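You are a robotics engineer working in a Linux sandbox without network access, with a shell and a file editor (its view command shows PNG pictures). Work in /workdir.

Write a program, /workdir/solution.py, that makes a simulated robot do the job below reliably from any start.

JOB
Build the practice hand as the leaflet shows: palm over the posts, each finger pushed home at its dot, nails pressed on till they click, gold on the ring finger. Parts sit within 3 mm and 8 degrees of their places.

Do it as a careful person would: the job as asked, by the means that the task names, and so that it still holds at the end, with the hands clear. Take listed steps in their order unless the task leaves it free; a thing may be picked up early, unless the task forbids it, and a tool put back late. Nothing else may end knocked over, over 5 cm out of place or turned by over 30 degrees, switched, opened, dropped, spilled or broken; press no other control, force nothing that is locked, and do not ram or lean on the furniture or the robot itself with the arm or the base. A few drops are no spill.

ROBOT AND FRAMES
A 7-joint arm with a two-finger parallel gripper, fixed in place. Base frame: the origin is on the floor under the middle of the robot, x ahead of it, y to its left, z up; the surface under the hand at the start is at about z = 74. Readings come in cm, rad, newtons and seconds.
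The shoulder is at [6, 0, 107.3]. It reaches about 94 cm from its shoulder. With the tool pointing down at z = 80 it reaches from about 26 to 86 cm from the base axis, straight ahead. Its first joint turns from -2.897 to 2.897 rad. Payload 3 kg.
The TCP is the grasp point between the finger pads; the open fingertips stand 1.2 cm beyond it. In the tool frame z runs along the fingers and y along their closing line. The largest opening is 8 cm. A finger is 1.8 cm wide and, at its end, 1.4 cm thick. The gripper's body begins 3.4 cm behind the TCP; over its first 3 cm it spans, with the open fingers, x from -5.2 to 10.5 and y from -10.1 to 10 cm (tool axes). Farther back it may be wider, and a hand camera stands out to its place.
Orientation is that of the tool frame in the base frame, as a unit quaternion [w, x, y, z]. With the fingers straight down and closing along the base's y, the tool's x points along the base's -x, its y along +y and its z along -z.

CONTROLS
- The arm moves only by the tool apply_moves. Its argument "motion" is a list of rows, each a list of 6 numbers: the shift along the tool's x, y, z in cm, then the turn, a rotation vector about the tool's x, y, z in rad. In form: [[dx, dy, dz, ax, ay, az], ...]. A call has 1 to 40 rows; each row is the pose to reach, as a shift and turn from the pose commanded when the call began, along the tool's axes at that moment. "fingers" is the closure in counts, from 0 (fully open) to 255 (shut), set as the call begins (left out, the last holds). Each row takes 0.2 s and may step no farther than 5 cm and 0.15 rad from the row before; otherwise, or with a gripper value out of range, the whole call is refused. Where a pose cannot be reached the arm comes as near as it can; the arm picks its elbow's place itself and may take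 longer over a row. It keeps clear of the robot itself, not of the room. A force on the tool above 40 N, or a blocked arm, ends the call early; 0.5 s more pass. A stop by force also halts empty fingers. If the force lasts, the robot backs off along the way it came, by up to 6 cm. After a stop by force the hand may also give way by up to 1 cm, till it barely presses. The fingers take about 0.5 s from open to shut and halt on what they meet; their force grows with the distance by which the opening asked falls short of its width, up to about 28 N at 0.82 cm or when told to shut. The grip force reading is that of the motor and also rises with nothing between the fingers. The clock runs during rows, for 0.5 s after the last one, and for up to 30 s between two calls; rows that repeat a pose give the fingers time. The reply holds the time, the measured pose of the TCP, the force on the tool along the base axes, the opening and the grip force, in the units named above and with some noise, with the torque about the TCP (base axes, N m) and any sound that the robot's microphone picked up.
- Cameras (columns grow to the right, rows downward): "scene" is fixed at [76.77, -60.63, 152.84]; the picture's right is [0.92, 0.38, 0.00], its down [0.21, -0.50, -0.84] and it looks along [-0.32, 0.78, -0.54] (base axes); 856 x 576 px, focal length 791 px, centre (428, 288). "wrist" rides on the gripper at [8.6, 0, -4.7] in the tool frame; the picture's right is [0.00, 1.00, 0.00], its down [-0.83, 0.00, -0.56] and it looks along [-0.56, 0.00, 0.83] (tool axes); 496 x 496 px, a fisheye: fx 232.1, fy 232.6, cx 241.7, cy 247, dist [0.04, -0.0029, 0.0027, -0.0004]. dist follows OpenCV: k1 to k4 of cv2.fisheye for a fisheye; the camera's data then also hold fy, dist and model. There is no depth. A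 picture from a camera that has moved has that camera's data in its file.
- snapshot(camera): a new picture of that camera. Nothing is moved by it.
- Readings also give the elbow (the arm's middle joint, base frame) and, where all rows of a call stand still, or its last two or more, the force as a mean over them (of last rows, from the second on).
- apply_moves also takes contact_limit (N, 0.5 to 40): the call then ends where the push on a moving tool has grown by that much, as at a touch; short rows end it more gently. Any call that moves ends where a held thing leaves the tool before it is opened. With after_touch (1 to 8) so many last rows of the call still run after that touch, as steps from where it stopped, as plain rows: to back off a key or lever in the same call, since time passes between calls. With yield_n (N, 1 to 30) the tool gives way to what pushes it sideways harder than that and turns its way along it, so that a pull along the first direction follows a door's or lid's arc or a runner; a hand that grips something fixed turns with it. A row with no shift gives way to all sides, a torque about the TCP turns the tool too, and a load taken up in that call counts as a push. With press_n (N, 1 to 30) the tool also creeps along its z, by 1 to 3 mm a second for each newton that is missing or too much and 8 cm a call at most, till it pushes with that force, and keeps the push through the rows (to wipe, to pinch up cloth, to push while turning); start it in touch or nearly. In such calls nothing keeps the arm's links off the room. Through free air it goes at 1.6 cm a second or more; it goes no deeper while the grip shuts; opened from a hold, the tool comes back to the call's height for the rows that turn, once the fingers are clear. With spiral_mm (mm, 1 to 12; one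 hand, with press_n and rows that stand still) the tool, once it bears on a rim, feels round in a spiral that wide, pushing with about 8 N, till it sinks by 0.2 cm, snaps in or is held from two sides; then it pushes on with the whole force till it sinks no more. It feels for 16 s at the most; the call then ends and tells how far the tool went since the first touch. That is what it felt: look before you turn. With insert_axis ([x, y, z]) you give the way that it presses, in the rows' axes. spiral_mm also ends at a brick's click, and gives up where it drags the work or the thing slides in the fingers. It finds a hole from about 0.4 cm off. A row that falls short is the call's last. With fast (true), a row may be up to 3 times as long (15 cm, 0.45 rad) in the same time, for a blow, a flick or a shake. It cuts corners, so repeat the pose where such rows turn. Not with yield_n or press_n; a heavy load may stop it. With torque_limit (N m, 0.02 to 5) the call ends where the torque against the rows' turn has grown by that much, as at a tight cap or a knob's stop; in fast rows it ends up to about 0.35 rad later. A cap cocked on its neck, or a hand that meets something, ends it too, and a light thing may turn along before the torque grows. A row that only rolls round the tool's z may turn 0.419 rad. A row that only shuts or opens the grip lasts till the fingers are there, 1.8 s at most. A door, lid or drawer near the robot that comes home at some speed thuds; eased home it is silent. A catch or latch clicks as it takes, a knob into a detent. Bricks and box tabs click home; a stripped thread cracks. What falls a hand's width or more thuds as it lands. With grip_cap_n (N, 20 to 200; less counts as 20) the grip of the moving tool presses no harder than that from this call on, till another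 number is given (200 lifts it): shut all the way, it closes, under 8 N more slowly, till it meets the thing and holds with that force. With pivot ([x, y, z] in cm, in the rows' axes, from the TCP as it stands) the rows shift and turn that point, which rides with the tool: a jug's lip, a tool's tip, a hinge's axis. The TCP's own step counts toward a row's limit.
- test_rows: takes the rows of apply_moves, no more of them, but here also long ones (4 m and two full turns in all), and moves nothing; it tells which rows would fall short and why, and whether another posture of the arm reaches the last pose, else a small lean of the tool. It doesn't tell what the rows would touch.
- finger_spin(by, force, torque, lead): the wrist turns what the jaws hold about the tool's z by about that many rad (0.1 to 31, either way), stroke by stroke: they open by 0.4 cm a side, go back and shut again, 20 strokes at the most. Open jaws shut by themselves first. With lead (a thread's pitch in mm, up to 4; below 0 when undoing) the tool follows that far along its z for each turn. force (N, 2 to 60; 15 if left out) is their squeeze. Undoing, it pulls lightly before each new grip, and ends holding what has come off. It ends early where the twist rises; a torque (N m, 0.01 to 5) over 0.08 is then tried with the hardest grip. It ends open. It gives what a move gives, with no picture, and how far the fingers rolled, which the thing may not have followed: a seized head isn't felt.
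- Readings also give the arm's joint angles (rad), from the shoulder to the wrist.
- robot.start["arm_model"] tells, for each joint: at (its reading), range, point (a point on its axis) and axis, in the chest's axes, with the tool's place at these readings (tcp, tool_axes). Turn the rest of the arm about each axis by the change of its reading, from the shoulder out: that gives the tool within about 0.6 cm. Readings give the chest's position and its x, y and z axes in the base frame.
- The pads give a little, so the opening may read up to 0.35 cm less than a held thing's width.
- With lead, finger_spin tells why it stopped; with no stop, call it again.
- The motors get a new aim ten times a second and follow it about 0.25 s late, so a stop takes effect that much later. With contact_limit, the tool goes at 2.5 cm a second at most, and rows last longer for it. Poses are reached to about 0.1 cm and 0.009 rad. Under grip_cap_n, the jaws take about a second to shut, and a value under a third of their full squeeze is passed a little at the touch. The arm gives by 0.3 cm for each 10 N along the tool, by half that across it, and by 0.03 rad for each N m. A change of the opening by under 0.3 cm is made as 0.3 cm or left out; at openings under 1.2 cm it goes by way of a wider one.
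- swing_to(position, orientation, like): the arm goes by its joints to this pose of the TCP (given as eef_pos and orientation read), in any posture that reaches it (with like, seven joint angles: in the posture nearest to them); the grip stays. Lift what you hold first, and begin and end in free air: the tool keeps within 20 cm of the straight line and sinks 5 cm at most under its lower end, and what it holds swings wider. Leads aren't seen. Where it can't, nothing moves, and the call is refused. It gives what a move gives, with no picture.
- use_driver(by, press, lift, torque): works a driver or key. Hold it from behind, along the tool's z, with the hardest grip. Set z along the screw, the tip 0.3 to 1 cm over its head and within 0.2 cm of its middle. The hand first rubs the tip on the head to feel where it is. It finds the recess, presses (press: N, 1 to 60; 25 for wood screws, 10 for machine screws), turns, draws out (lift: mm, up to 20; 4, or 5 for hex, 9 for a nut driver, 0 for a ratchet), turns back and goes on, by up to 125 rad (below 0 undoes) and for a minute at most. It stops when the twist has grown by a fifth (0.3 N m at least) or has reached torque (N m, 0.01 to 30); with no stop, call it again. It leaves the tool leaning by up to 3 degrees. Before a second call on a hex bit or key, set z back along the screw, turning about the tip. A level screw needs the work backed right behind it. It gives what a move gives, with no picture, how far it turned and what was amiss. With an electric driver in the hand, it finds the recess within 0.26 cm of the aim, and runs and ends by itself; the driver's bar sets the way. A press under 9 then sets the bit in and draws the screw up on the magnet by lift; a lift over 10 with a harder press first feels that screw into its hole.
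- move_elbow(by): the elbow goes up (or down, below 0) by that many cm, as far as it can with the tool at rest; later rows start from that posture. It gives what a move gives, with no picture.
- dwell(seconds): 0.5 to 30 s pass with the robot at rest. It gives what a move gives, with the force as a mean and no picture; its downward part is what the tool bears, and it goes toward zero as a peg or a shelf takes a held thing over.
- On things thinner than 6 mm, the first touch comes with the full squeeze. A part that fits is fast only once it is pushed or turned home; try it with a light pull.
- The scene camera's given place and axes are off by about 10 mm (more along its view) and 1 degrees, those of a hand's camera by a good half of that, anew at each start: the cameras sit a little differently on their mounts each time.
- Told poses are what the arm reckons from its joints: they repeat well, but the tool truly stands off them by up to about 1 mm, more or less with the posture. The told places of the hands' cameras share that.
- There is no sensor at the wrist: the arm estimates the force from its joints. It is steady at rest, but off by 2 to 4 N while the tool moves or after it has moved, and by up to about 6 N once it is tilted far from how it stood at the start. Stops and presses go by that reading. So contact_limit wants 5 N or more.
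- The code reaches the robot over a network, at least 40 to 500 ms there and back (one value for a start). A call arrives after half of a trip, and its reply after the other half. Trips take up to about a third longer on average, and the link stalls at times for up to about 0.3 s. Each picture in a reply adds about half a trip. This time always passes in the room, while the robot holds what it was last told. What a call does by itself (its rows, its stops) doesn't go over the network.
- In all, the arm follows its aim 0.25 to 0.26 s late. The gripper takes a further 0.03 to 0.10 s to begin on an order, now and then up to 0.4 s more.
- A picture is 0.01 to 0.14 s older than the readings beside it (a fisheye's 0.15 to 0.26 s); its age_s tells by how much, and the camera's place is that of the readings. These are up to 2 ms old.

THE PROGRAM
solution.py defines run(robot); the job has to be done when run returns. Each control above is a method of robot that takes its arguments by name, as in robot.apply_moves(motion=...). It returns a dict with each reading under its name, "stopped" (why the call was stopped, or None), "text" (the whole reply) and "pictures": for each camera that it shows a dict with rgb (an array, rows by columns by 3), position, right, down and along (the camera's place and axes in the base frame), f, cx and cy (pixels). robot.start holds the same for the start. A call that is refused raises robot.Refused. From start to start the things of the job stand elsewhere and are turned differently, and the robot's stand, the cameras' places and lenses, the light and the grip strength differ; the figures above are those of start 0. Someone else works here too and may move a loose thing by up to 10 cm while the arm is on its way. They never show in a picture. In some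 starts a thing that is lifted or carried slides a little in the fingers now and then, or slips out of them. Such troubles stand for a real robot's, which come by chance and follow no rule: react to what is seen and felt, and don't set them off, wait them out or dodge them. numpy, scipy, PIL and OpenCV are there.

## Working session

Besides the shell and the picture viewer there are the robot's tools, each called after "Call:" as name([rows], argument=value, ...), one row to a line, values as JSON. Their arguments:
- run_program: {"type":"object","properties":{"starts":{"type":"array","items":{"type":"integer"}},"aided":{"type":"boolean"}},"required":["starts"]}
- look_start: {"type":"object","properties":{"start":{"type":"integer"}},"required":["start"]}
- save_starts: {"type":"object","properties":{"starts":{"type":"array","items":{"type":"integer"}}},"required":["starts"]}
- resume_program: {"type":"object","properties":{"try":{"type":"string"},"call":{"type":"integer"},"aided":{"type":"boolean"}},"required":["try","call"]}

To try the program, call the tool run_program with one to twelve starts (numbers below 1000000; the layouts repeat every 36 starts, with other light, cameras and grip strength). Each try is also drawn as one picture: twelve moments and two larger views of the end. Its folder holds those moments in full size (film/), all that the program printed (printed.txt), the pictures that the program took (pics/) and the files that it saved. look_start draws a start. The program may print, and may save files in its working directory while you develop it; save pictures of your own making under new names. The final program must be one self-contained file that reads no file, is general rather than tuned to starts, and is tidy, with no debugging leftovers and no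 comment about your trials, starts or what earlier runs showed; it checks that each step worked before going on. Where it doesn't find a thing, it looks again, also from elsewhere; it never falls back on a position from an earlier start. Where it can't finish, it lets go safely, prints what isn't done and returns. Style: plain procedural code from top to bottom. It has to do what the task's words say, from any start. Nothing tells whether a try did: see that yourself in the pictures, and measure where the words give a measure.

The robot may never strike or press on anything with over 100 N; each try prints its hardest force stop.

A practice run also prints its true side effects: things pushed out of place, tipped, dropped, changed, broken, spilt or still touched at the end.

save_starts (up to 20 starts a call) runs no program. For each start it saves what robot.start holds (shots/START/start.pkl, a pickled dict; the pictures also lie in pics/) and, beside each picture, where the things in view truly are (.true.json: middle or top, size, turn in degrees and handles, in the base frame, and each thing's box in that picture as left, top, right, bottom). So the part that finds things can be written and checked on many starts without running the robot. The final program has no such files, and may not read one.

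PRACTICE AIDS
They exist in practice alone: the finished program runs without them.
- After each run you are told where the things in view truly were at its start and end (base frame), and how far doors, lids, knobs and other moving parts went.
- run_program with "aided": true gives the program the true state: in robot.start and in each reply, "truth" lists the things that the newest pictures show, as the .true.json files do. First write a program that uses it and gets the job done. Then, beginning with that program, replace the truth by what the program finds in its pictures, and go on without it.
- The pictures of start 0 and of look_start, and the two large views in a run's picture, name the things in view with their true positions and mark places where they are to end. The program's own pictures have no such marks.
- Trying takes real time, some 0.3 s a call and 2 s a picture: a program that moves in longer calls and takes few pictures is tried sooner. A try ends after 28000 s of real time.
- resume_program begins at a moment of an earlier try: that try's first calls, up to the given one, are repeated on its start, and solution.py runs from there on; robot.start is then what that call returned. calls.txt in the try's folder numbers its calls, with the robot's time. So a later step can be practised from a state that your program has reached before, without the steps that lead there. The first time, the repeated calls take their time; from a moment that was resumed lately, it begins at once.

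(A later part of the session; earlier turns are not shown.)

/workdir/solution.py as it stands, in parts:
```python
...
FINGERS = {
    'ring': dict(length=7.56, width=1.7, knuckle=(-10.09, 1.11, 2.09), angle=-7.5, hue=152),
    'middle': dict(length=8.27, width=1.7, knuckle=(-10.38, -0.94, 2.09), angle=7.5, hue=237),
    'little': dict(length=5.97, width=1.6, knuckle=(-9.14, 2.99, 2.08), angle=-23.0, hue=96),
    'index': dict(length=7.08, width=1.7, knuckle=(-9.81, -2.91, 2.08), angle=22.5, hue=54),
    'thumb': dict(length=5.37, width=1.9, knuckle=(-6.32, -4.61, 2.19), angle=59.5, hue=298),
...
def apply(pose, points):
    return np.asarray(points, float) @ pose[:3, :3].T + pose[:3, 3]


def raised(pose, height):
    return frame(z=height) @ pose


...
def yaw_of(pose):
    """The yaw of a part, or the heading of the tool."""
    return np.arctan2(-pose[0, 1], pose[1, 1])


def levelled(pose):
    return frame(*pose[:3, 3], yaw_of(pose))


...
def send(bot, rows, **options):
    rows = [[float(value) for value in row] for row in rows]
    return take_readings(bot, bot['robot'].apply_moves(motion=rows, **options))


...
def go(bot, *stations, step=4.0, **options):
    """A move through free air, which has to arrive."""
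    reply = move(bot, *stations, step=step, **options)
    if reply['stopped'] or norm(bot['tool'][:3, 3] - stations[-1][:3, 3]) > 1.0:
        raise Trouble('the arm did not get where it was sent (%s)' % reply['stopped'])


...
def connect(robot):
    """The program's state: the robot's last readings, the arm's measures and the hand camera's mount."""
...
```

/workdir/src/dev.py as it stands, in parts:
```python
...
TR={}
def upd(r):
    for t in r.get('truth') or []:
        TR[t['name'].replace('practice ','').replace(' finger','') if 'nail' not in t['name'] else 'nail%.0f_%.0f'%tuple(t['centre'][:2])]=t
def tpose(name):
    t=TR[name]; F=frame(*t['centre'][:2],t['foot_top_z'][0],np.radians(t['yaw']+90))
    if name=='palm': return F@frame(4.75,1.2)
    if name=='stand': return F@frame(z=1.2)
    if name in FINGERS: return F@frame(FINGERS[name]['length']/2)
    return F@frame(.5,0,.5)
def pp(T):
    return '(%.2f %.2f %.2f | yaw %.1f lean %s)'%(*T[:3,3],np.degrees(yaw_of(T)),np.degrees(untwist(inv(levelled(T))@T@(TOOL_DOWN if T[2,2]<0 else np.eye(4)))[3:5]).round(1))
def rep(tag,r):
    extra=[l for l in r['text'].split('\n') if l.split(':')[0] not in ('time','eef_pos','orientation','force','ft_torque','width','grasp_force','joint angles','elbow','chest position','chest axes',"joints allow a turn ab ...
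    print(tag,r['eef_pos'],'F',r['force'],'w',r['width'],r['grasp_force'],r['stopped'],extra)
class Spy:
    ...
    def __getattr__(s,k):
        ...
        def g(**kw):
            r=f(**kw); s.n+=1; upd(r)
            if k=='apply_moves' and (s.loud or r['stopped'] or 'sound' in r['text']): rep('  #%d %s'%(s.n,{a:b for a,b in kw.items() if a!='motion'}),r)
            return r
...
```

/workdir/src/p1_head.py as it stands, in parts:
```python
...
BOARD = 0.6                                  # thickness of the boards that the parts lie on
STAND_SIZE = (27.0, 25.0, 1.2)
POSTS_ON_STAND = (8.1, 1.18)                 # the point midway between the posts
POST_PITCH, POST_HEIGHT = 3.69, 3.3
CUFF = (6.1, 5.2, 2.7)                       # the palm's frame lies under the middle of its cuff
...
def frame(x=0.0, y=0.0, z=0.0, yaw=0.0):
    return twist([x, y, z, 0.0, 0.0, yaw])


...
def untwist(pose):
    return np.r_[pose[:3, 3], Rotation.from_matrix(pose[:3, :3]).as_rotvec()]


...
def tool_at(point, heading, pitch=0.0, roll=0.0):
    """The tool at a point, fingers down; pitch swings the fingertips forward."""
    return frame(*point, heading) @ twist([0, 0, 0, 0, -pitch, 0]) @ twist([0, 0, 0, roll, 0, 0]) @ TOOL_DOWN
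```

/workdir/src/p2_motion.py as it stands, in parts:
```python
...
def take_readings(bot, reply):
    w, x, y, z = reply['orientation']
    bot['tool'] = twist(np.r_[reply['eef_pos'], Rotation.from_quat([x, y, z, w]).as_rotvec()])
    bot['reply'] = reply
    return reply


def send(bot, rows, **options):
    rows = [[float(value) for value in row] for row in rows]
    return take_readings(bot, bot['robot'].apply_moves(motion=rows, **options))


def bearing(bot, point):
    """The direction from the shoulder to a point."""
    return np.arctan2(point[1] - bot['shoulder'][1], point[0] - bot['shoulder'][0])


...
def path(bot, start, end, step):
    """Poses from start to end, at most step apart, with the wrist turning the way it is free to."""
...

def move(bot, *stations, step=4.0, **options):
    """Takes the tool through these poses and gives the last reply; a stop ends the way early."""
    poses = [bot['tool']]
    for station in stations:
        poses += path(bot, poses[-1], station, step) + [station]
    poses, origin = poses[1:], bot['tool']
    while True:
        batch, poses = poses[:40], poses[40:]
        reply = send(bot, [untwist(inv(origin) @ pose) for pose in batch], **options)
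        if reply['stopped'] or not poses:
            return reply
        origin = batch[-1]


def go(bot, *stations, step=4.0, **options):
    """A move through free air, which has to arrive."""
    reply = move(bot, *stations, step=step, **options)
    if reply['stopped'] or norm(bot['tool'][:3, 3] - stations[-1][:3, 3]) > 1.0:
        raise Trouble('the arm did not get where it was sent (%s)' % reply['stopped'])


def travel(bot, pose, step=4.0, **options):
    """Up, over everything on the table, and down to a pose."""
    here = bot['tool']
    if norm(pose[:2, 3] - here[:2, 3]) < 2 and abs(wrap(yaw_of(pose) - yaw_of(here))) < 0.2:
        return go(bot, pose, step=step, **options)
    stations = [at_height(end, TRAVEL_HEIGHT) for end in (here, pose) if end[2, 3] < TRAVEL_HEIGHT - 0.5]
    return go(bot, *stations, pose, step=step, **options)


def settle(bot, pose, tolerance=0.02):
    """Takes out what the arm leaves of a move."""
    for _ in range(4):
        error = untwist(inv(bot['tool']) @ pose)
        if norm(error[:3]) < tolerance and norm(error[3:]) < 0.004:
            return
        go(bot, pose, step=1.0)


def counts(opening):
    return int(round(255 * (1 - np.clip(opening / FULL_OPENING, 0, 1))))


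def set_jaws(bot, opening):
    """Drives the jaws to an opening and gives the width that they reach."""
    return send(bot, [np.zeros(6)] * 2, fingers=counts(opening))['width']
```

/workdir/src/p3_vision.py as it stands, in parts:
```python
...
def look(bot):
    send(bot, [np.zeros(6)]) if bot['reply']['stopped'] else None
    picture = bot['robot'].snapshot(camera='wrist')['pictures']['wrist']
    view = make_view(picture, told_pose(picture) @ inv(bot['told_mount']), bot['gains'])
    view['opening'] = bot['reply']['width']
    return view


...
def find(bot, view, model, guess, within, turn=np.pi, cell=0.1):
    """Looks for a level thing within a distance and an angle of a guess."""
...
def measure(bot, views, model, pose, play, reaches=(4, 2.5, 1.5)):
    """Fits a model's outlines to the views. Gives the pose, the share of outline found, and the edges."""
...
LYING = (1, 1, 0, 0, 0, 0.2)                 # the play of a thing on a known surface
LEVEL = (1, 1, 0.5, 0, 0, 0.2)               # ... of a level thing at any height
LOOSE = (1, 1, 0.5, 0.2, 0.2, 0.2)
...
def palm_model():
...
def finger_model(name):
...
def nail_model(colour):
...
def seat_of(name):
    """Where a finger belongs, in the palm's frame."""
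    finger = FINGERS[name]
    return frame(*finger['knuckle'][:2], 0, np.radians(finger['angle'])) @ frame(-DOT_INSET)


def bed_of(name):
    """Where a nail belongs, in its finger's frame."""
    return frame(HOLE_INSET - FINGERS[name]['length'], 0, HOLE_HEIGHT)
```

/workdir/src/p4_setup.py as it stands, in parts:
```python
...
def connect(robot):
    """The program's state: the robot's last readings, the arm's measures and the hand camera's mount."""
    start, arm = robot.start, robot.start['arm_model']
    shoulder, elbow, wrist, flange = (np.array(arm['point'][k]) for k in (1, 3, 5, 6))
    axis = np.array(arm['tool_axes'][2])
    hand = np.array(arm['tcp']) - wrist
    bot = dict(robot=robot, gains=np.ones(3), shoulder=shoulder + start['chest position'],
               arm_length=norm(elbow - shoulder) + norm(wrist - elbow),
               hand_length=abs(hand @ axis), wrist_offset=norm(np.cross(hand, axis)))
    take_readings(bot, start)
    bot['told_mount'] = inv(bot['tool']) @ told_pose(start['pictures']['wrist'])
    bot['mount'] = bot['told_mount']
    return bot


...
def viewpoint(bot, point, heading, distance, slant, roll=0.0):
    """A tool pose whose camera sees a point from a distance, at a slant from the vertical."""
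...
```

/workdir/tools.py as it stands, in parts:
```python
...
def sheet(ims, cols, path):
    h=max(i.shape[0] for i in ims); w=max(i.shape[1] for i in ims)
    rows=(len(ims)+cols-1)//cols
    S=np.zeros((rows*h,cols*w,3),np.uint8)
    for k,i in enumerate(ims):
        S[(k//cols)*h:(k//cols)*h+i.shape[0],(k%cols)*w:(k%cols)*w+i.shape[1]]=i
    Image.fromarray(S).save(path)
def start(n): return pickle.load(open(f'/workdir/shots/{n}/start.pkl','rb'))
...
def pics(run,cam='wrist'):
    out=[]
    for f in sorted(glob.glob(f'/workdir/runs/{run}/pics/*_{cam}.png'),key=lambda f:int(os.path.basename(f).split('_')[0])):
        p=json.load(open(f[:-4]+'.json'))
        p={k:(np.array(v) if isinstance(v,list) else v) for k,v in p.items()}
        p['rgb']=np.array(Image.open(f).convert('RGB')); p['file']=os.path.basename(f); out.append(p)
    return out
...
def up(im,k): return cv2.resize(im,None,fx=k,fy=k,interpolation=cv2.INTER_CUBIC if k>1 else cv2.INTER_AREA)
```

View /workdir/tmp/a.png

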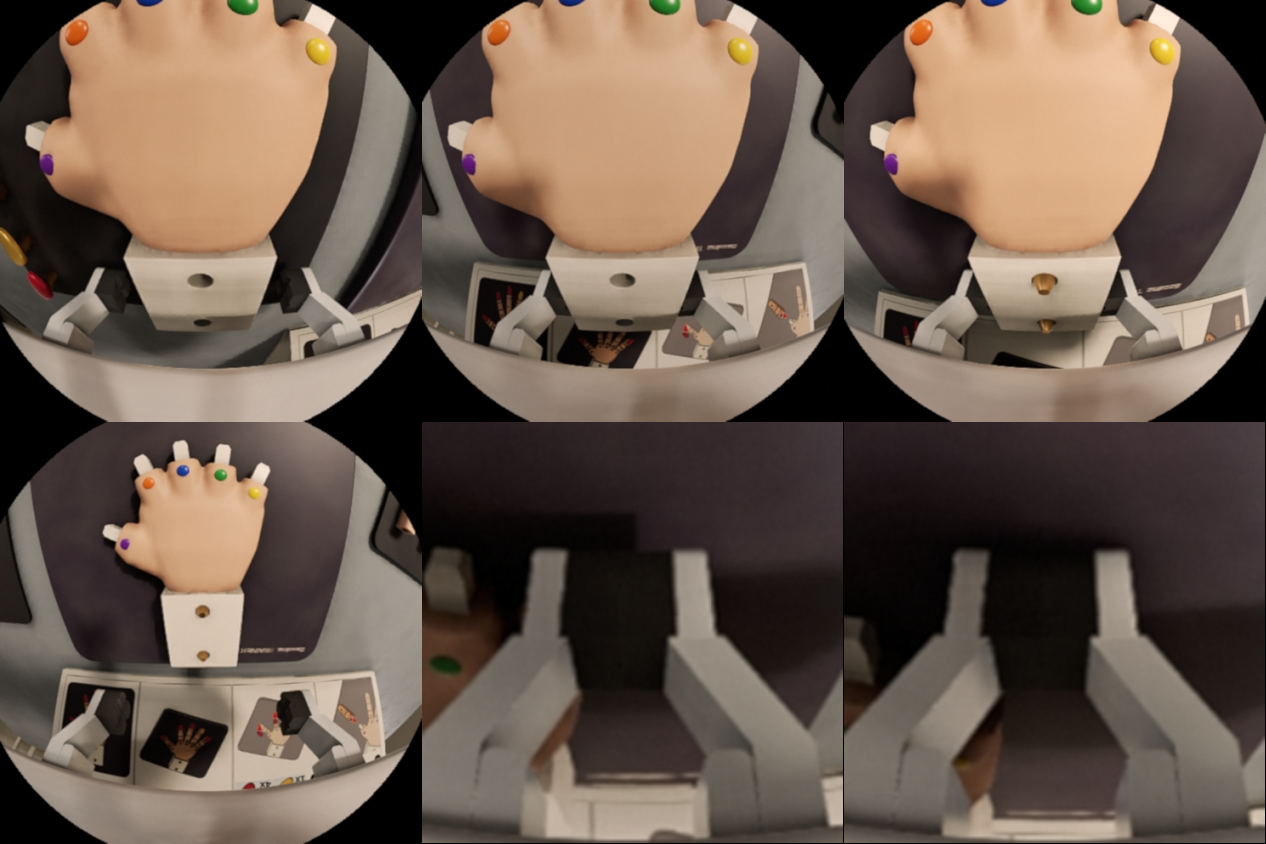

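```bash
cd /workdir; sed -i 's/STAND_SIZE = (27.0, 25.0, 1.2)/STAND_SIZE = (27.0, 25.0, 1.3)/; s/POST_PITCH, POST_HEIGHT = 3.69, 3.3/POST_PITCH, POST_HEIGHT = 3.69, 3.2/' src/p1_head.py; sed -i 's/frame(z=1.2)/frame(z=1.3)/' src/dev.py
cat > src/exp4.py <<'EOF'
def run(robot):
    bot=connect(robot)
    base=tool_at((42,42,82),.8)
    go(bot,base)
    def err(T): return untwist(inv(T)@bot['tool'])*[100,100,100,1000,1000,1000]
    np.set_printoptions(precision=0,suppress=True,linewidth=200)
    print('arrive',err(base))
    for k in range(2): send(bot,[np.zeros(6)]*3); print('still',err(base))
    for ax in (0,1,2):
        c=np.zeros(6); out=[]
        for d in [.03]*5+[-.03]*8+[.03]*3:
            r=np.zeros(6); r[ax]=d; c+=r; send(bot,[r]); out.append('%.0f>%s'%(c[ax]*100,','.join('%.0f'%e for e in err(base)[:3])))
        print('axis',ax,' '.join(out))
    # slow descents, tracked
    for k in range(3):
        send(bot,[[0,0,-1,0,0,0],[0,0,-2,0,0,0]]); a=err(base@frame(z=-2))
        send(bot,[[0,0,.5*i,0,0,0] for i in (1,2,3)]); b=err(base@frame(z=-.5))
        send(bot,[[0,0,.1*i,0,0,0] for i in (1,2,3,4,5)]); print('up',a,'down',b,err(base))
    for k in range(2):
        send(bot,[[1,0,0,0,0,0],[2,0,0,0,0,0]]); a=err(base@frame(2))
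        send(bot,[[-.5*i,0,0,0,0,0] for i in (1,2,3)]); b=err(base@frame(.5))
        send(bot,[[-.1*i,0,0,0,0,0] for i in (1,2,3,4,5)]); print('back',a,'fwd',b,err(base))
EOF
cat > build.sh <<'EOF'
#!/bin/bash
cd /workdir; cat src/p[0-9]*.py "$@" > solution.py; python3 -c "import solution"
EOF
chmod +x build.sh; ./build.sh src/dev.py src/exp4.py
```

```text
(no output)
```

Call:
run_program(starts=[24], aided=true)

```text
start 24: the program ran to its end; ended at 60 s after 66 calls; force stops 0; side effects: none; picture: runs/007_start24/film.png
truly, at the start (base frame, cm): practice stand middle [42.1, 41.6, 76.2], turned -44.0 degrees; practice palm middle [59.1, 23.0, 75.9], turned -49.0 degrees; practice ring finger middle [14.8, 66.8, 75.4], turned -54.0 degrees; practice thumb middle [17.3, 63.0, 75.4], turned -61.0 degrees; practice middle finger middle [19.6, 59.5, 75.4], turned -57.0 degrees; practice little finger middle [21.9, 56.0, 75.4], turned -52.0 degrees; practice index finger middle [24.4, 52.2, 75.4], turned -59.0 degrees; practice nail middle [59.8, 10.4, 76.0], turned -49.0 degrees; practice nail middle [62.5, 12.8, 76.0], turned -49.0 degrees; practice nail middle [65.2, 15.1, 76.0], turned -49.0 degrees; practice nail middle [68.0, 17.5, 76.0], turned -49.0 degrees; practice nail middle [70.7, 19.9, 76.0], turned -49.0 degrees; finger board middle [19.6, 59.5, 74.3], turned -57.0 degrees; practice hand leaflet middle [57.3, 63.0, 87.3], turned -46.0 degrees
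truly, at the end (base frame, cm): practice stand middle [42.1, 41.6, 76.2], turned -44.0 degrees; practice palm middle [59.1, 23.0, 75.9], turned -49.0 degrees; practice ring finger middle [14.8, 66.8, 75.4], turned -54.0 degrees; practice thumb middle [17.3, 63.0, 75.4], turned -61.0 degrees; practice middle finger middle [19.6, 59.5, 75.4], turned -57.0 degrees; practice little finger middle [21.9, 56.0, 75.4], turned -52.0 degrees; practice index finger middle [24.4, 52.2, 75.4], turned -59.0 degrees; practice nail middle [59.8, 10.4, 76.0], turned -49.0 degrees; practice nail middle [62.5, 12.8, 76.0], turned -49.0 degrees; practice nail middle [65.2, 15.1, 76.0], turned -49.0 degrees; practice nail middle [68.0, 17.5, 76.0], turned -49.0 degrees; practice nail middle [70.7, 19.9, 76.0], turned -49.0 degrees; practice hand leaflet middle [57.3, 63.0, 87.3], turned -46.0 degrees; finger board middle [19.6, 59.5, 74.3], turned -57.0 degrees; palm board middle [60.9, 20.9, 75.0], turned -49.0 degrees
arrive [ 6. -3.  4. -2. -1. -1.]
still [ 6. -2.  1. -2. -1.  1.]
still [ 6. -2.  2. -2. -1.  1.]
axis 0 3>6,-2,1 6>6,-2,2 9>6,-2,2 12>6,-2,2 15>18,-3,3 12>17,-3,4 9>7,0,2 6>8,-1,2 3>8,-1,2 0>8,-1,2 -3>-3,6,3 -6>-2,5,3 -9>-5,-5,1 -6>-5,-5,1 -3>-5,-5,1 0>-1,4,3
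axis 1 3>-1,4,3 6>-1,4,3 9>-1,4,3 12>3,14,1 15>2,13,1 12>2,13,1 9>2,13,1 6>-3,6,3 3>-3,7,3 0>-3,7,3 -3>-1,1,2 -6>-0,1,4 -9>-3,-11,2 -6>-3,-10,2 -3>2,1,3 0>1,0,3
axis 2 3>1,0,3 6>1,0,3 9>-1,-0,13 12>-1,-0,12 15>-1,-0,12 12>-1,-0,12 9>-1,-0,12 6>-1,-0,12 3>2,-1,6 0>2,-1,7 -3>2,-1,6 -6>1,1,-7 -9>1,0,-5 -6>1,0,-6 -3>1,-1,4 0>0,-0,2
up [ 6. -1.  5. -2. -1.  1.] down [ 1. -1.  3. -2. -1.  1.] [-0.  1.  6. -2. -1.  1.]
up [ 4.  1.  8. -2. -1.  1.] down [ 2. -4.  6. -2. -1.  1.] [ 0. -4. -1. -2. -1.  1.]
up [ 3. -3.  2. -2. -1.  1.] down [-1. -4.  3. -2. -1.  1.] [ 1. -3.  4. -2. -1.  1.]
back [ 5.  0.  6. -2. -1.  1.] fwd [ 6. -4.  0. -2. -1.  1.] [ 7.  2. -1. -2. -1.  1.]
back [ 8. -4.  3. -2. -1.  1.] fwd [ 4. -3.  2. -2. -1.  1.] [ 1.  5.  1. -2. -1.  1.]
```

```bash
cd /workdir; python3 - <<'EOF'
s=open('src/p2_motion.py').read()
a=s.index("def send("); b=s.index("def bearing(")
s=s[:a]+'''def send(bot, poses, **options):
    """One call of the arm, which keeps track of the commanded pose that the next rows start from."""
    rows = [untwist(inv(bot['aim']) @ pose).tolist() for pose in poses]
    reply = take_readings(bot, bot['robot'].apply_moves(motion=rows, **options))
    off = untwist(inv(poses[-1]) @ bot['tool'])
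    if reply['stopped'] or 'press_n' in options or norm(off[:3]) > 1.0 or norm(off[3:]) > 0.05:
        bot['aim'] = bot['tool']
    else:
        bot['aim'] = poses[-1]
    return reply


'''+s[b:]
a=s.index("def move("); b=s.index("def go(")
s=s[:a]+'''def move(bot, *stations, step=4.0, **options):
    """Takes the tool through these poses and gives the last reply; a stop ends the way early."""
    poses = [bot['aim']]
    for station in stations:
        poses += path(bot, poses[-1], station, step) + [station]
    for first in range(1, len(poses), 40):
        reply = send(bot, poses[first:first + 40], **options)
        if reply['stopped']:
            break
    return reply


'''+s[b:]
s=s.replace('''(%s)' % reply['stopped'])
''','''(%s)' % reply['stopped'])
    bot['aim'] = frame(*0.25 * (bot['tool'][:3, 3] - bot['aim'][:3, 3])) @ bot['aim']
''')
a=s.index("def settle("); b=s.index("def counts(")
s=s[:a]+s[b:]
s=s.replace("send(bot, [np.zeros(6)] * 2, fingers","send(bot, [bot['aim']] * 2, fingers").replace("here = bot['tool']","here = bot['aim']")
open('src/p2_motion.py','w').write(s)
s=open('src/p3_vision.py').read()
s=s.replace("    send(bot, [np.zeros(6)]) if bot['reply']['stopped'] else None\n","")
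open('src/p3_vision.py','w').write(s)
s=open('src/p4_setup.py').read()
s=s.replace("    bot['mount'] = bot['told_mount']\n","    bot['mount'], bot['aim'] = bot['told_mount'], bot['tool']\n")
open('src/p4_setup.py','w').write(s)
s=open('src/dev.py').read()
s=s.replace("""'chest axes',""","""'chest axes','stops so far','mean force',""").replace("r['stopped'],extra)","(r['stopped'] or '')[:60],[e for e in extra if not e.startswith('stopped')])").replace("'sound' in r['text']","'sound' in r['text'] or 'heard' in r['text'] or 'click' in r['text']")
open('src/dev.py','w').write(s)
EOF
cat > src/exp5.py <<'EOF'
import pickle
def run(robot):
    robot=Spy(robot); bot=connect(robot)
    bot['mount'],bot['gains']=pickle.load(open('/workdir/runs/006_start24/state.pkl','rb'))
    bot['told_mount']=pickle.load(open('/workdir/tmp/told24.pkl','rb'))
    PM=palm_model(); v=look(bot)
    palm,sh,_=measure(bot,[v],PM,tpose('palm'),LEVEL); print('palm',pp(palm),sh)
    go(bot,tool_at(apply(palm,[-8,10,25]),yaw_of(palm))); look(bot)
    for name in ['ring','middle']:
        FM=finger_model(name); L=FINGERS[name]['length']; f=tpose(name)
        travel(bot,f@tool_at((1,0,7),0),fingers=counts(2.9)); v1=look(bot)
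        f,sc=find(bot,v1,FM,f,3); f,sh,_=measure(bot,[v1],FM,f,LYING); print(name,sc,pp(f),sh,pp(tpose(name)))
        hold=tool_at((-L/2-.3,0,1.55),0)
        go(bot,raised(f@hold,2.2)); v2=look(bot)
        f,sh,_=measure(bot,[v1,v2],FM,f,(1,1,.5,0,.2,.2)); print('  two views',pp(f),sh)
        f=levelled(f); go(bot,f@hold,step=1); w=set_jaws(bot,0); v=look(bot)
        p,sh,_=measure(bot,[v],FM,f,LYING); print('  gripped',w,pp(p),sh); held=inv(v['tool'])@p
        stage=palm@seat_of(name)@frame(-3.0)
        travel(bot,raised(stage,.6)@inv(held),step=3); v=look(bot)
        p,sh,_=measure(bot,[v],FM,v['tool']@held,LYING); print('  carried',pp(inv(v['tool']@held)@p),sh)
        move(bot,raised(stage,-.2)@inv(held),step=.1,contact_limit=5); print('  down',pp(bot['tool']@held))
        set_jaws(bot,w+.6); go(bot,raised(bot['aim'],2.5)); go(bot,bot['aim']@frame(-4)); v=look(bot)
        palm,sh,_=measure(bot,[v],PM,palm,LYING); f,sh2,_=measure(bot,[v],FM,stage,LYING); print('  palm',pp(palm),sh,'finger',pp(inv(stage)@f),sh2)
        hold=tool_at((-L+1.5,0,1.45),0)
        go(bot,raised(f@hold,2.5),f@hold,step=1.5); w=set_jaws(bot,0); v=look(bot)
        palm,sh,_=measure(bot,[v],PM,palm,LYING); p,sh2,_=measure(bot,[v],FM,f,LYING); print('  regripped',w,pp(palm),sh,pp(inv(f)@p),sh2); held=inv(v['tool'])@p
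        seat=palm@seat_of(name)
        go(bot,seat@frame(-1.9,0,.03)@inv(held),step=.5); v=look(bot)
        p,sh2,_=measure(bot,[v],FM,v['tool']@held,LYING); print('  ready',pp(inv(seat)@p),sh2)
        for x in np.arange(-1.6,.9,.15):
            r=move(bot,seat@frame(x,0,.03)@inv(held),step=.076)
            F=seat[:3,:3].T@r['force']; print('   %.2f'%x,(inv(seat)@bot['tool']@held)[:3,3].round(2),F.round(1),r['width'])
            if r['stopped'] or F[0]<-28: break
        v=look(bot); set_jaws(bot,w+.4); go(bot,raised(bot['tool'],3)); go(bot,bot['aim']@frame(-6)); v=look(bot)
        palm,sh,_=measure(bot,[v],PM,palm,LYING); p,sh2,_=measure(bot,[v],FM,seat,LYING); print('  done',pp(palm),pp(inv(palm@seat_of(name))@p),sh2)
EOF
python3 - <<'EOF'
import pickle,numpy as np,sys
sys.path.insert(0,'/workdir')
import solution as S
class R: start=pickle.load(open('/workdir/shots/24/start.pkl','rb'))
pickle.dump(S.connect(R)['told_mount'],open('/workdir/tmp/told24.pkl','wb'))
EOF
./build.sh src/dev.py src/exp5.py; sed -n 44,49p runs/006_start24/calls.txt
```

```text
44 54.0 s apply_moves
45 54.1 s snapshot
46 55.3 s apply_moves
47 56.5 s apply_moves
48 56.5 s snapshot
49 59.2 s apply_moves
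```

Call:
resume_program(try="006_start24", call=47, aided=true)

```text
start 24: the program crashed; ended at 56 s after 0 calls; force stops 1, the hardest at 40 N; side effects: none; picture: runs/008_start24/film.png
truly, at the start (base frame, cm): practice stand middle [42.1, 41.6, 76.2], turned -44.0 degrees; practice palm middle [59.1, 23.0, 75.9], turned -49.0 degrees; practice ring finger middle [14.8, 66.8, 75.4], turned -54.0 degrees; practice thumb middle [17.3, 63.0, 75.4], turned -61.0 degrees; practice middle finger middle [19.6, 59.5, 75.4], turned -57.0 degrees; practice little finger middle [21.9, 56.0, 75.4], turned -52.0 degrees; practice index finger middle [24.4, 52.2, 75.4], turned -59.0 degrees; practice nail middle [59.8, 10.4, 76.0], turned -49.0 degrees; practice nail middle [62.5, 12.8, 76.0], turned -49.0 degrees; practice nail middle [65.2, 15.1, 76.0], turned -49.0 degrees; practice nail middle [68.0, 17.5, 76.0], turned -49.0 degrees; practice nail middle [70.7, 19.9, 76.0], turned -49.0 degrees; finger board middle [19.6, 59.5, 74.3], turned -57.0 degrees; practice hand leaflet middle [57.3, 63.0, 87.3], turned -46.0 degrees
truly, at the end (base frame, cm): practice stand middle [42.1, 41.6, 76.2], turned -44.0 degrees; practice palm middle [44.5, 44.0, 76.7], turned -44.0 degrees; practice ring finger middle [14.8, 66.8, 75.4], turned -54.0 degrees; practice middle finger middle [19.6, 59.5, 75.4], turned -57.0 degrees; practice little finger middle [21.9, 56.0, 75.4], turned -52.0 degrees; practice index finger middle [24.4, 52.2, 75.4], turned -59.0 degrees; practice nail middle [59.8, 10.4, 76.0], turned -49.0 degrees; practice nail middle [62.5, 12.8, 76.0], turned -49.0 degrees; practice nail middle [65.2, 15.1, 76.0],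 turned -49.0 degrees; practice nail middle [68.0, 17.5, 76.0], turned -49.0 degrees; practice nail middle [70.7, 19.9, 76.0], turned -49.0 degrees; practice hand leaflet middle [57.3, 63.0, 87.3], turned -46.0 degrees; finger board middle [19.6, 59.5, 74.3], turned -57.0 degrees; palm board middle [60.9, 20.9, 75.0], turned -49.0 degrees
Traceback (most recent call last):
  File "solution.py", line 633, in run
    robot=Spy(robot); bot=connect(robot)
                          ~~~~~~~^^^^^^^
  File "solution.py", line 549, in connect
    bot['told_mount'] = inv(bot['tool']) @ told_pose(start['pictures']['wrist'])
                                                     ~~~~~~~~~~~~~~~~~^^^^^^^^^
KeyError: 'wrist'
```

```bash
cd /workdir; cat >> src/dev.py <<'EOF'
import pickle
def resumed(robot,n,state):
    robot=Spy(robot); real=robot.start; robot.start=pickle.load(open('/workdir/shots/%d/start.pkl'%n,'rb')); upd(robot.start); upd(real)
    bot=connect(robot); take_readings(bot,real); bot['aim']=bot['tool']
    bot['mount'],bot['gains']=pickle.load(open(state,'rb'))[:2]
    return robot,bot
EOF
python3 - <<'EOF'
s=open('src/exp5.py').read()
a=s.index("    robot=Spy"); b=s.index("    PM=")
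s=s[:a]+"    robot,bot=resumed(robot,24,'/workdir/runs/006_start24/state.pkl')\n"+s[b:]
open('src/exp5.py','w').write(s)
EOF
./build.sh src/dev.py src/exp5.py
```

```text
(no output)
```

Call:
resume_program(try="006_start24", call=47, aided=true)

```text
start 24: the program ran to its end; ended at 152 s after 85 calls; force stops 0; side effects: none; picture: runs/009_start24/film.png
truly, at the start (base frame, cm): practice stand middle [42.1, 41.6, 76.2], turned -44.0 degrees; practice palm middle [59.1, 23.0, 75.9], turned -49.0 degrees; practice ring finger middle [14.8, 66.8, 75.4], turned -54.0 degrees; practice thumb middle [17.3, 63.0, 75.4], turned -61.0 degrees; practice middle finger middle [19.6, 59.5, 75.4], turned -57.0 degrees; practice little finger middle [21.9, 56.0, 75.4], turned -52.0 degrees; practice index finger middle [24.4, 52.2, 75.4], turned -59.0 degrees; practice nail middle [59.8, 10.4, 76.0], turned -49.0 degrees; practice nail middle [62.5, 12.8, 76.0], turned -49.0 degrees; practice nail middle [65.2, 15.1, 76.0], turned -49.0 degrees; practice nail middle [68.0, 17.5, 76.0], turned -49.0 degrees; practice nail middle [70.7, 19.9, 76.0], turned -49.0 degrees; finger board middle [19.6, 59.5, 74.3], turned -57.0 degrees; practice hand leaflet middle [57.3, 63.0, 87.3], turned -46.0 degrees
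truly, at the end (base frame, cm): practice stand middle [42.4, 41.9, 76.2], turned -44.0 degrees; practice palm middle [44.9, 44.3, 76.7], turned -44.0 degrees; practice ring finger middle [36.0, 39.3, 76.1], turned -51.0 degrees; practice thumb middle [17.3, 63.0, 75.4], turned -61.0 degrees; practice middle finger middle [37.8, 36.6, 76.1], turned -36.0 degrees; practice little finger middle [21.9, 56.0, 75.4], turned -52.0 degrees; practice index finger middle [24.4, 52.2, 75.4], turned -59.0 degrees; practice nail middle [59.8, 10.4, 76.0], turned -49.0 degrees; practice nail middle [62.5, 12.8, 76.0], turned -49.0 degrees; practice nail middle [65.2, 15.1, 76.0], turned -49.0 degrees; practice nail middle [68.0, 17.5, 76.0], turned -49.0 degrees; practice nail middle [70.7, 19.9, 76.0], turned -49.0 degrees; palm board middle [60.9, 20.9, 75.0], turned -49.0 degrees; practice hand leaflet middle [57.3, 63.0, 87.3], turned -46.0 degrees; finger board middle [19.6, 59.5, 74.3], turned -57.0 degrees
0 [-1.3  -0.03  0.02] [-1.4 -0.3  0.9] 1.46
   -1.15 [-1.12 -0.04 -0.01] [-2.1 -0.1  1.3] 1.46
   -1.00 [-1.01  0.04  0.01] [-2.3 -0.7  1.4] 1.46
   -0.85 [-0.85  0.01 -0.01] [-2.4 -0.3  1.4] 1.46
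   -0.70 [-0.73 -0.04  0.  ] [-2.4 -0.3  1.3] 1.46
   -0.55 [-0.54 -0.04  0.  ] [-3.  -0.7  0.6] 1.46
   -0.40 [-0.45  0.02 -0.01] [-2.9 -0.9  0.7] 1.46
   -0.25 [-0.32 -0.02  0.  ] [-2.8 -0.   1. ] 1.46
   -0.10 [-0.1  -0.01  0.03] [-3.1 -0.6  0.4] 1.46
   0.05 [ 0.03 -0.06  0.01] [-3.6 -1.   0.5] 1.46
   0.20 [ 0.07 -0.02 -0.01] [-7.3 -0.9  1.4] 1.46
   0.35 [ 0.07 -0.01 -0.01] [-11.1  -0.6   2.4] 1.46
   0.50 [ 0.24 -0.   -0.06] [-10.8  -1.2   1.8] 1.46
   0.65 [ 0.41  0.02 -0.06] [-11.2  -1.3   2.4] 1.46
   0.80 [ 0.46 -0.01 -0.02] [-10.5  -1.2   0.7] 1.46
  done (46.86 48.22 75.24 | yaw 46.4 lean [0. 0.]) (0.00 -0.00 0.00 | yaw -0.0 lean [0. 0.]) 0.0
middle 0.6487793922424316 (23.06 61.70 74.60 | yaw 33.3 lean [0. 0.]) 1.0 (23.07 61.75 74.60 | yaw 33.0 lean [0. 0.])
  two views (23.06 61.70 74.55 | yaw 33.4 lean [0.  0.6]) 1.0
  gripped 1.51 (23.10 61.74 74.55 | yaw 33.6 lean [0. 0.]) 1.0
  carried (0.00 0.04 0.00 | yaw 0.3 lean [0. 0.]) 0.9722222222222222
  down (38.20 37.07 75.20 | yaw 53.7 lean [-0.1  0.1])
  palm (46.86 48.22 75.24 | yaw 46.4 lean [0. 0.]) 0.0 finger (0.00 0.02 0.00 | yaw -0.2 lean [0. 0.]) 0.9777777777777777
  regripped 1.49 (46.86 48.22 75.24 | yaw 46.4 lean [0. 0.]) 0.0 (0.02 0.03 0.00 | yaw 0.8 lean [0. 0.]) 0.8928571428571429
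  ready (-1.85 0.06 0.06 | yaw 0.2 lean [ 0. -0.]) 0.8888888888888888
   -1.60 [-1.57 -0.   -0.01] [-2.3 -0.1  0.2] 1.49
   -1.45 [-1.51  0.05 -0.  ] [-2.2  0.3 -0.1] 1.49
   -1.30 [-1.3  -0.03  0.01] [-1.6  0.9 -0.1] 1.49
   -1.15 [-1.15  0.02  0.01] [-1.6  0.3 -1. ] 1.49
   -1.00 [-0.99  0.07  0.02] [-2.6 -0.2 -0.2] 1.49
   -0.85 [-0.88 -0.01  0.01] [-2.5 -0.1 -0.1] 1.49
   -0.70 [-0.73  0.    0.01] [-2.9 -0.8 -0.3] 1.49
   -0.55 [-0.56 -0.03 -0.02] [-2.8 -0.3  0.3] 1.49
   -0.40 [-0.44  0.01 -0.01] [-2.5 -0.7  0. ] 1.49
   -0.25 [-0.29 -0.04  0.04] [-3.  -0.2 -0.6] 1.49
   -0.10 [-0.07  0.03 -0.01] [-3.1 -0.8  0.7] 1.49
   0.05 [ 0.04 -0.06 -0.03] [-3.2 -0.2  0.4] 1.49
   0.20 [ 0.16  0.   -0.02] [-2.2 -0.5  0.8] 1.49
   0.35 [ 0.33 -0.05  0.04] [-2.3 -0.6  0.1] 1.49
   0.50 [ 0.48 -0.02  0.03] [-1.8 -0.6  0.3] 1.49
   0.65 [ 0.5  -0.08  0.02] [-5.2 -0.6  0.3] 1.49
   0.80 [ 0.59 -0.04 -0.01] [-9.1 -1.1  0. ] 1.49
  done (46.86 48.22 75.24 | yaw 46.4 lean [0. 0.]) (0.00 0.00 0.00 | yaw 0.0 lean [0. 0.]) 0.0
```

```bash
cd /workdir; head -14 runs/009_start24/printed.txt | cut -c1-200; python3 -c "
from tools import *
P=pics('009_start24'); print([p['file'][:3] for p in P])
sheet([up(P[i]['rgb'],.8) for i in (-9,-6,-5,-4,-2,-1)],3,'tmp/a.png')" && echo ok
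```

```text
palm (46.94 48.31 75.24 | yaw 46.2 lean [0. 0.]) 0.9609375
ring 0.6451333522796631 (17.86 68.95 74.60 | yaw 36.4 lean [0. 0.]) 1.0 (17.86 69.02 74.60 | yaw 36.0 lean [0. 0.])
  two views (17.90 68.97 74.52 | yaw 36.5 lean [-0.  -0.5]) 1.0
  gripped 1.49 (17.96 68.96 74.52 | yaw 36.4 lean [0. 0.]) 1.0
  carried (-0.00 0.01 -0.00 | yaw 0.1 lean [-0. -0.]) 1.0
  #13 {'contact_limit': 5} [33.01, 36.94, 76.79] F [0.9, 0.2, 2.7] w 1.49 24.2 stopped in row 9: the force on the tool changed by as much a []
  down (36.27 39.50 75.16 | yaw 38.8 lean [0.1 0.3])
  palm (46.86 48.22 75.24 | yaw 46.4 lean [0. 0.]) 1.0 finger (-0.01 0.02 0.00 | yaw 0.0 lean [0. 0.]) 1.0
  regripped 1.46 (46.86 48.22 75.24 | yaw 46.4 lean [0. 0.]) 0.0 (0.00 0.01 0.00 | yaw 0.1 lean [0. 0.]) 0.8214285714285714
  ready (-1.88 -0.04 0.00 | yaw -0.1 lean [-0. -0.]) 0.9285714285714286
   -1.60 [-1.64  0.01  0.05] [-1.1 -0.6  1.2] 1.46
   -1.45 [-1.43  0.01  0.03] [-0.9 -0.7  1.2] 1.46
   -1.30 [-1.3  -0.03  0.02] [-1.4 -0.3  0.9] 1.46
   -1.15 [-1.12 -0.04 -0.01] [-2.1 -0.1  1.3] 1.46
['058', '060', '063', '065', '068', '071', '077', '080', '082', '104', '109', '111', '114', '117', '120', '125', '129', '131', '152', '156']
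ok
```

View /workdir/tmp/a.png

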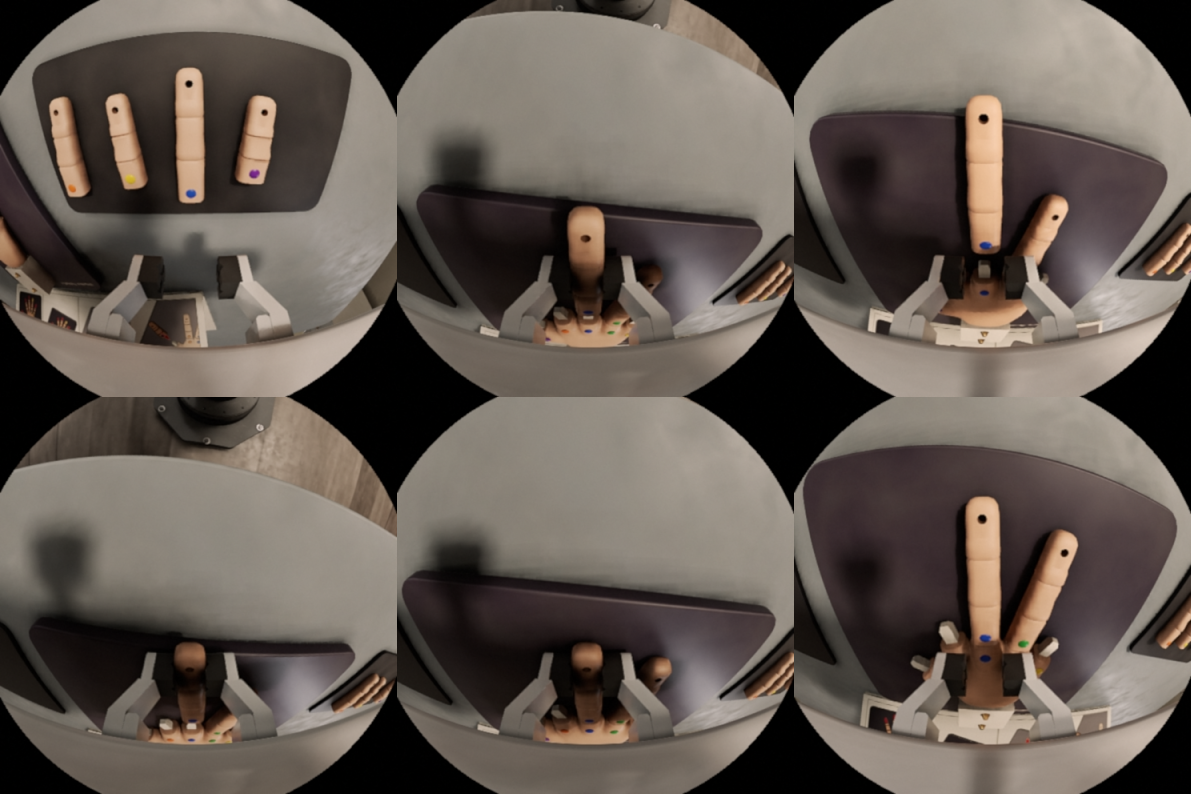

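```bash
cd /workdir; grep -ci 'click\|sound' runs/009_start24/printed.txt; tail -2 runs/009_start24/calls.txt; cat > src/exp6.py <<'EOF'
def run(robot):
    robot,bot=resumed(robot,24,'/workdir/runs/006_start24/state.pkl')
    PM=palm_model()
    def survey():
        palm=tpose('palm'); travel(bot,viewpoint(bot,apply(palm,[-12,0,2]),yaw_of(palm),10,.1),fingers=0); v=look(bot)
        palm,sc=find(bot,v,PM,palm,1,.1); palm,sh,_=measure(bot,[v],PM,palm,LEVEL); print('palm',pp(palm),sh); out={}
        for n in ('ring','middle'):
            s=palm@seat_of(n); f,sc=find(bot,v,finger_model(n),s,1,.1); out[n],sh,_=measure(bot,[v],finger_model(n),f,LYING); print('  ',n,pp(inv(s)@out[n]),sh)
        return out
    look(bot); F=survey()
    hold=F['ring']@tool_at((-6.3,0,1.5),0)
    go(bot,raised(hold,3),fingers=counts(2.1)); go(bot,hold,step=1); set_jaws(bot,0)
    for x in list(np.arange(0,-.95,-.15))+list(np.arange(-.75,.25,.15)):
        r=move(bot,hold@frame(-x),step=.076); print('   %.2f'%x,(inv(hold)@bot['tool'])[:3,3].round(2),(F['ring'][:3,:3].T@r['force']).round(1))
    set_jaws(bot,2.1); go(bot,raised(bot['aim'],4)); F=survey()
    # nail
    k=sorted(k for k in TR if 'nail' in k)[3]; n=tpose(k); NM=nail_model('gold')
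    travel(bot,n@tool_at((4,0,5),0),fingers=counts(3)); v1=look(bot)
    n,sc=find(bot,v1,NM,n,2); print('nail',sc,pp(n),pp(tpose(k)))
    hold=tool_at((-.1,0,1.27-.2),0)
    go(bot,raised(n@hold,1.8)); v2=look(bot)
    n,sh,_=measure(bot,[v1,v2],NM,n,LEVEL); print('  two',pp(n),sh)
    go(bot,n@hold,step=.5); v=look(bot); p,sh,_=measure(bot,[v],NM,n,LYING); print('  at',pp(inv(n)@p),sh)
    w=set_jaws(bot,0); v=look(bot); p,sh,_=measure(bot,[v],NM,n,LYING); print('  gripped',w,pp(inv(n)@p),sh,bot['reply']['force']); held=inv(v['tool'])@p
    robot.loud=True
    go(bot,raised(bot['aim'],1.2),step=.3); v=look(bot); p,sh,_=measure(bot,[v],NM,v['tool']@held,LYING); print('  lifted',pp(inv(v['tool']@held)@p),sh)
    go(bot,raised(bot['aim'],3)@frame(-7)); look(bot)
    bed=F['ring']@bed_of('ring')
    travel(bot,raised(bed,.9)@inv(held),step=3); v=look(bot); p,sh,_=measure(bot,[v],NM,v['tool']@held,LYING); print('  carried',pp(inv(v['tool']@held)@p),sh)
    robot.scene=robot.snapshot(camera='scene'); robot.loud=False
    for z in np.arange(.75,-.8,-.12):
        r=move(bot,raised(bed,z)@inv(held),step=.07); print('   %.2f'%z,(inv(bed)@bot['tool']@held)[:3,3].round(2),r['force'],r['width'])
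        if r['stopped'] or r['force'][2]>25: break
    v=look(bot); p,sh,_=measure(bot,[v],NM,v['tool']@held,LOOSE); print('  pressed',pp(inv(v['tool']@held)@p),sh)
    set_jaws(bot,2.2); go(bot,raised(bot['tool'],2),fingers=counts(2.2)); go(bot,bot['aim'],fingers=0); v1=look(bot); go(bot,bed@tool_at((8,0,3),0)); v2=look(bot)
    p,sh,_=measure(bot,[v1,v2],NM,bed,LOOSE); print('  placed',pp(inv(bed)@p),sh)
    go(bot,bed@tool_at((0,0,3),0)); go(bot,bed@tool_at((0,2,2.5),-np.pi/2)); look(bot)
EOF
./build.sh src/dev.py src/exp6.py
```

```text
0
131 151.8 s apply_moves
132 151.9 s snapshot
```

Call:
resume_program(try="009_start24", call=131, aided=true)

```text
start 24: the program ran to its end; ended at 222 s after 61 calls; force stops 1, the hardest at 40 N; side effects: none; picture: runs/010_start24/film.png
truly, at the start (base frame, cm): practice stand middle [42.1, 41.6, 76.2], turned -44.0 degrees; practice palm middle [59.1, 23.0, 75.9], turned -49.0 degrees; practice ring finger middle [14.8, 66.8, 75.4], turned -54.0 degrees; practice thumb middle [17.3, 63.0, 75.4], turned -61.0 degrees; practice middle finger middle [19.6, 59.5, 75.4], turned -57.0 degrees; practice little finger middle [21.9, 56.0, 75.4], turned -52.0 degrees; practice index finger middle [24.4, 52.2, 75.4], turned -59.0 degrees; practice nail middle [59.8, 10.4, 76.0], turned -49.0 degrees; practice nail middle [62.5, 12.8, 76.0], turned -49.0 degrees; practice nail middle [65.2, 15.1, 76.0], turned -49.0 degrees; practice nail middle [68.0, 17.5, 76.0], turned -49.0 degrees; practice nail middle [70.7, 19.9, 76.0], turned -49.0 degrees; finger board middle [19.6, 59.5, 74.3], turned -57.0 degrees; practice hand leaflet middle [57.3, 63.0, 87.3], turned -46.0 degrees
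truly, at the end (base frame, cm): practice stand middle [42.5, 41.9, 76.2], turned -44.0 degrees; practice palm middle [45.0, 44.3, 76.6], turned -44.0 degrees; practice ring finger middle [36.0, 39.3, 76.1], turned -51.0 degrees; practice thumb middle [17.3, 63.0, 75.4], turned -61.0 degrees; practice middle finger middle [37.9, 36.6, 76.1], turned -37.0 degrees; practice little finger middle [21.9, 56.0, 75.4], turned -52.0 degrees; practice index finger middle [24.4, 52.2, 75.4], turned -59.0 degrees; practice nail middle [59.8, 10.4, 76.0], turned -49.0 degrees; practice nail middle [62.5, 12.8, 76.0], turned -49.0 degrees; practice nail middle [65.2, 15.1, 76.0], turned -49.0 degrees; practice nail middle [33.3, 37.2, 76.7], turned -51.0 degrees; practice nail middle [70.7, 19.9, 76.0], turned -49.0 degrees; finger board middle [19.6, 59.5, 74.3], turned -57.0 degrees; practice hand leaflet middle [57.3, 63.0, 87.3], turned -46.0 degrees; palm board middle [60.9, 20.9, 75.0], turned -49.0 degrees
7 lean [0. 0.]) 0.8829787234042553
   ring (-0.09 0.01 0.00 | yaw 0.7 lean [0. 0.]) 1.0
   middle (-0.07 0.02 0.00 | yaw 0.4 lean [0. 0.]) 1.0
   0.00 [-0.01 -0.06 -0.04] [-2.1 -2.   3.2]
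   -0.15 [ 0.14 -0.03 -0.01] [-0.9 -2.5  1.7]
   -0.30 [ 0.27  0.01 -0.04] [-0.2 -2.4  1.2]
   -0.45 [ 0.46  0.01 -0.02] [-0.1 -2.1  0.6]
   -0.60 [ 0.54 -0.04 -0.01] [-0.  -1.6  0.7]
   -0.75 [ 0.74 -0.01 -0.02] [ 0.1 -1.3  0.1]
   -0.90 [0.88 0.04 0.  ] [ 0.3 -1.7  0. ]
   -0.75 [ 0.72 -0.02 -0.03] [-0.4 -1.9  0.1]
   -0.60 [ 0.59 -0.04 -0.02] [-1.2 -1.8  0.1]
   -0.45 [ 0.51  0.02 -0.03] [-0.9 -1.4  0.1]
   -0.30 [ 0.28  0.05 -0.03] [-1.5 -1.2  0.1]
   -0.15 [ 0.14  0.01 -0.02] [-1.4 -1.4  0.4]
   0.00 [ 0.01 -0.03 -0.03] [-1.8 -1.3  0.6]
   0.15 [-0.01 -0.01 -0.02] [-6.  -1.2  2.2]
palm (47.35 48.59 75.23 | yaw 45.7 lean [0. 0.]) 0.8882978723404256
   ring (-0.08 0.00 0.00 | yaw 1.1 lean [0. 0.]) 1.0
   middle (-0.08 0.02 0.00 | yaw 0.4 lean [0. 0.]) 1.0
nail 0.707054615020752 (68.38 17.83 76.00 | yaw 41.0 lean [0. 0.]) (68.38 17.83 76.00 | yaw 41.0 lean [0. 0.])
  two (68.37 17.77 76.03 | yaw 41.0 lean [0. 0.]) 0.9053254437869822
  at (-0.08 0.03 0.00 | yaw 0.9 lean [0. 0.]) 0.875
  gripped 1.25 (-0.08 0.03 0.00 | yaw 0.2 lean [0. 0.]) 0.8181818181818182 [0.6, -1.7, 0.9]
  #33 {} [68.31, 17.75, 78.32] F [0.2, -2.1, -1.4] w 1.25 23.8  []
  lifted (-0.01 0.06 0.00 | yaw 2.6 lean [ 0. -0.]) 0.7272727272727273
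  #35 {} [73.6, 22.34, 81.34] F [0.5, -2.4, -0.3] w 1.25 23.9  []
  #37 {} [33.77, 37.47, 78.42] F [0.2, -0.9, 1.0] w 1.25 23.9  []
  carried (0.05 -0.10 0.00 | yaw -4.0 lean [ 0. -0.]) 0.7441860465116279
   0.75 [-0.   -0.02  0.75] [0.4, -0.5, 0.8] 1.25
   0.63 [ 0.01 -0.02  0.62] [0.5, -0.7, 0.6] 1.25
   0.51 [ 0.   -0.01  0.58] [0.6, -0.8, 2.1] 1.25
   0.39 [-0.03  0.02  0.51] [-0.4, -1.6, 5.3] 1.25
   0.27 [-0.11  0.02  0.31] [-0.7, -2.8, 4.7] 1.25
   0.15 [-0.1   0.01  0.16] [-1.9, -2.9, 3.1] 1.25
   0.03 [-0.07  0.02  0.12] [-0.5, -2.7, 1.8] 1.25
   -0.09 [-0.06 -0.07  0.07] [-1.8, -2.6, 5.5] 1.25
   -0.21 [-0.05 -0.04  0.03] [-2.4, -4.9, 8.9] 1.25
   -0.33 [-0.03 -0.02 -0.02] [-2.2, -3.7, 10.6] 1.25
   -0.45 [-0.01 -0.02 -0.04] [-2.6, -4.3, 13.9] 1.25
  #51 {} [33.75, 37.45, 77.61] F [-0.3, -3.8, 5.0] w 1.25 24.3 stopped in row 3: the force on the tool passed its limit at  []
   -0.57 [-0.01 -0.03  0.02] [-0.3, -3.8, 5.0] 1.25
  pressed (0.22 -0.03 -0.15 | yaw -2.0 lean [4.  0.4]) 1.0
  placed (0.07 -0.07 0.23 | yaw -0.8 lean [-3.7  0.3]) 0.8095238095238095
```

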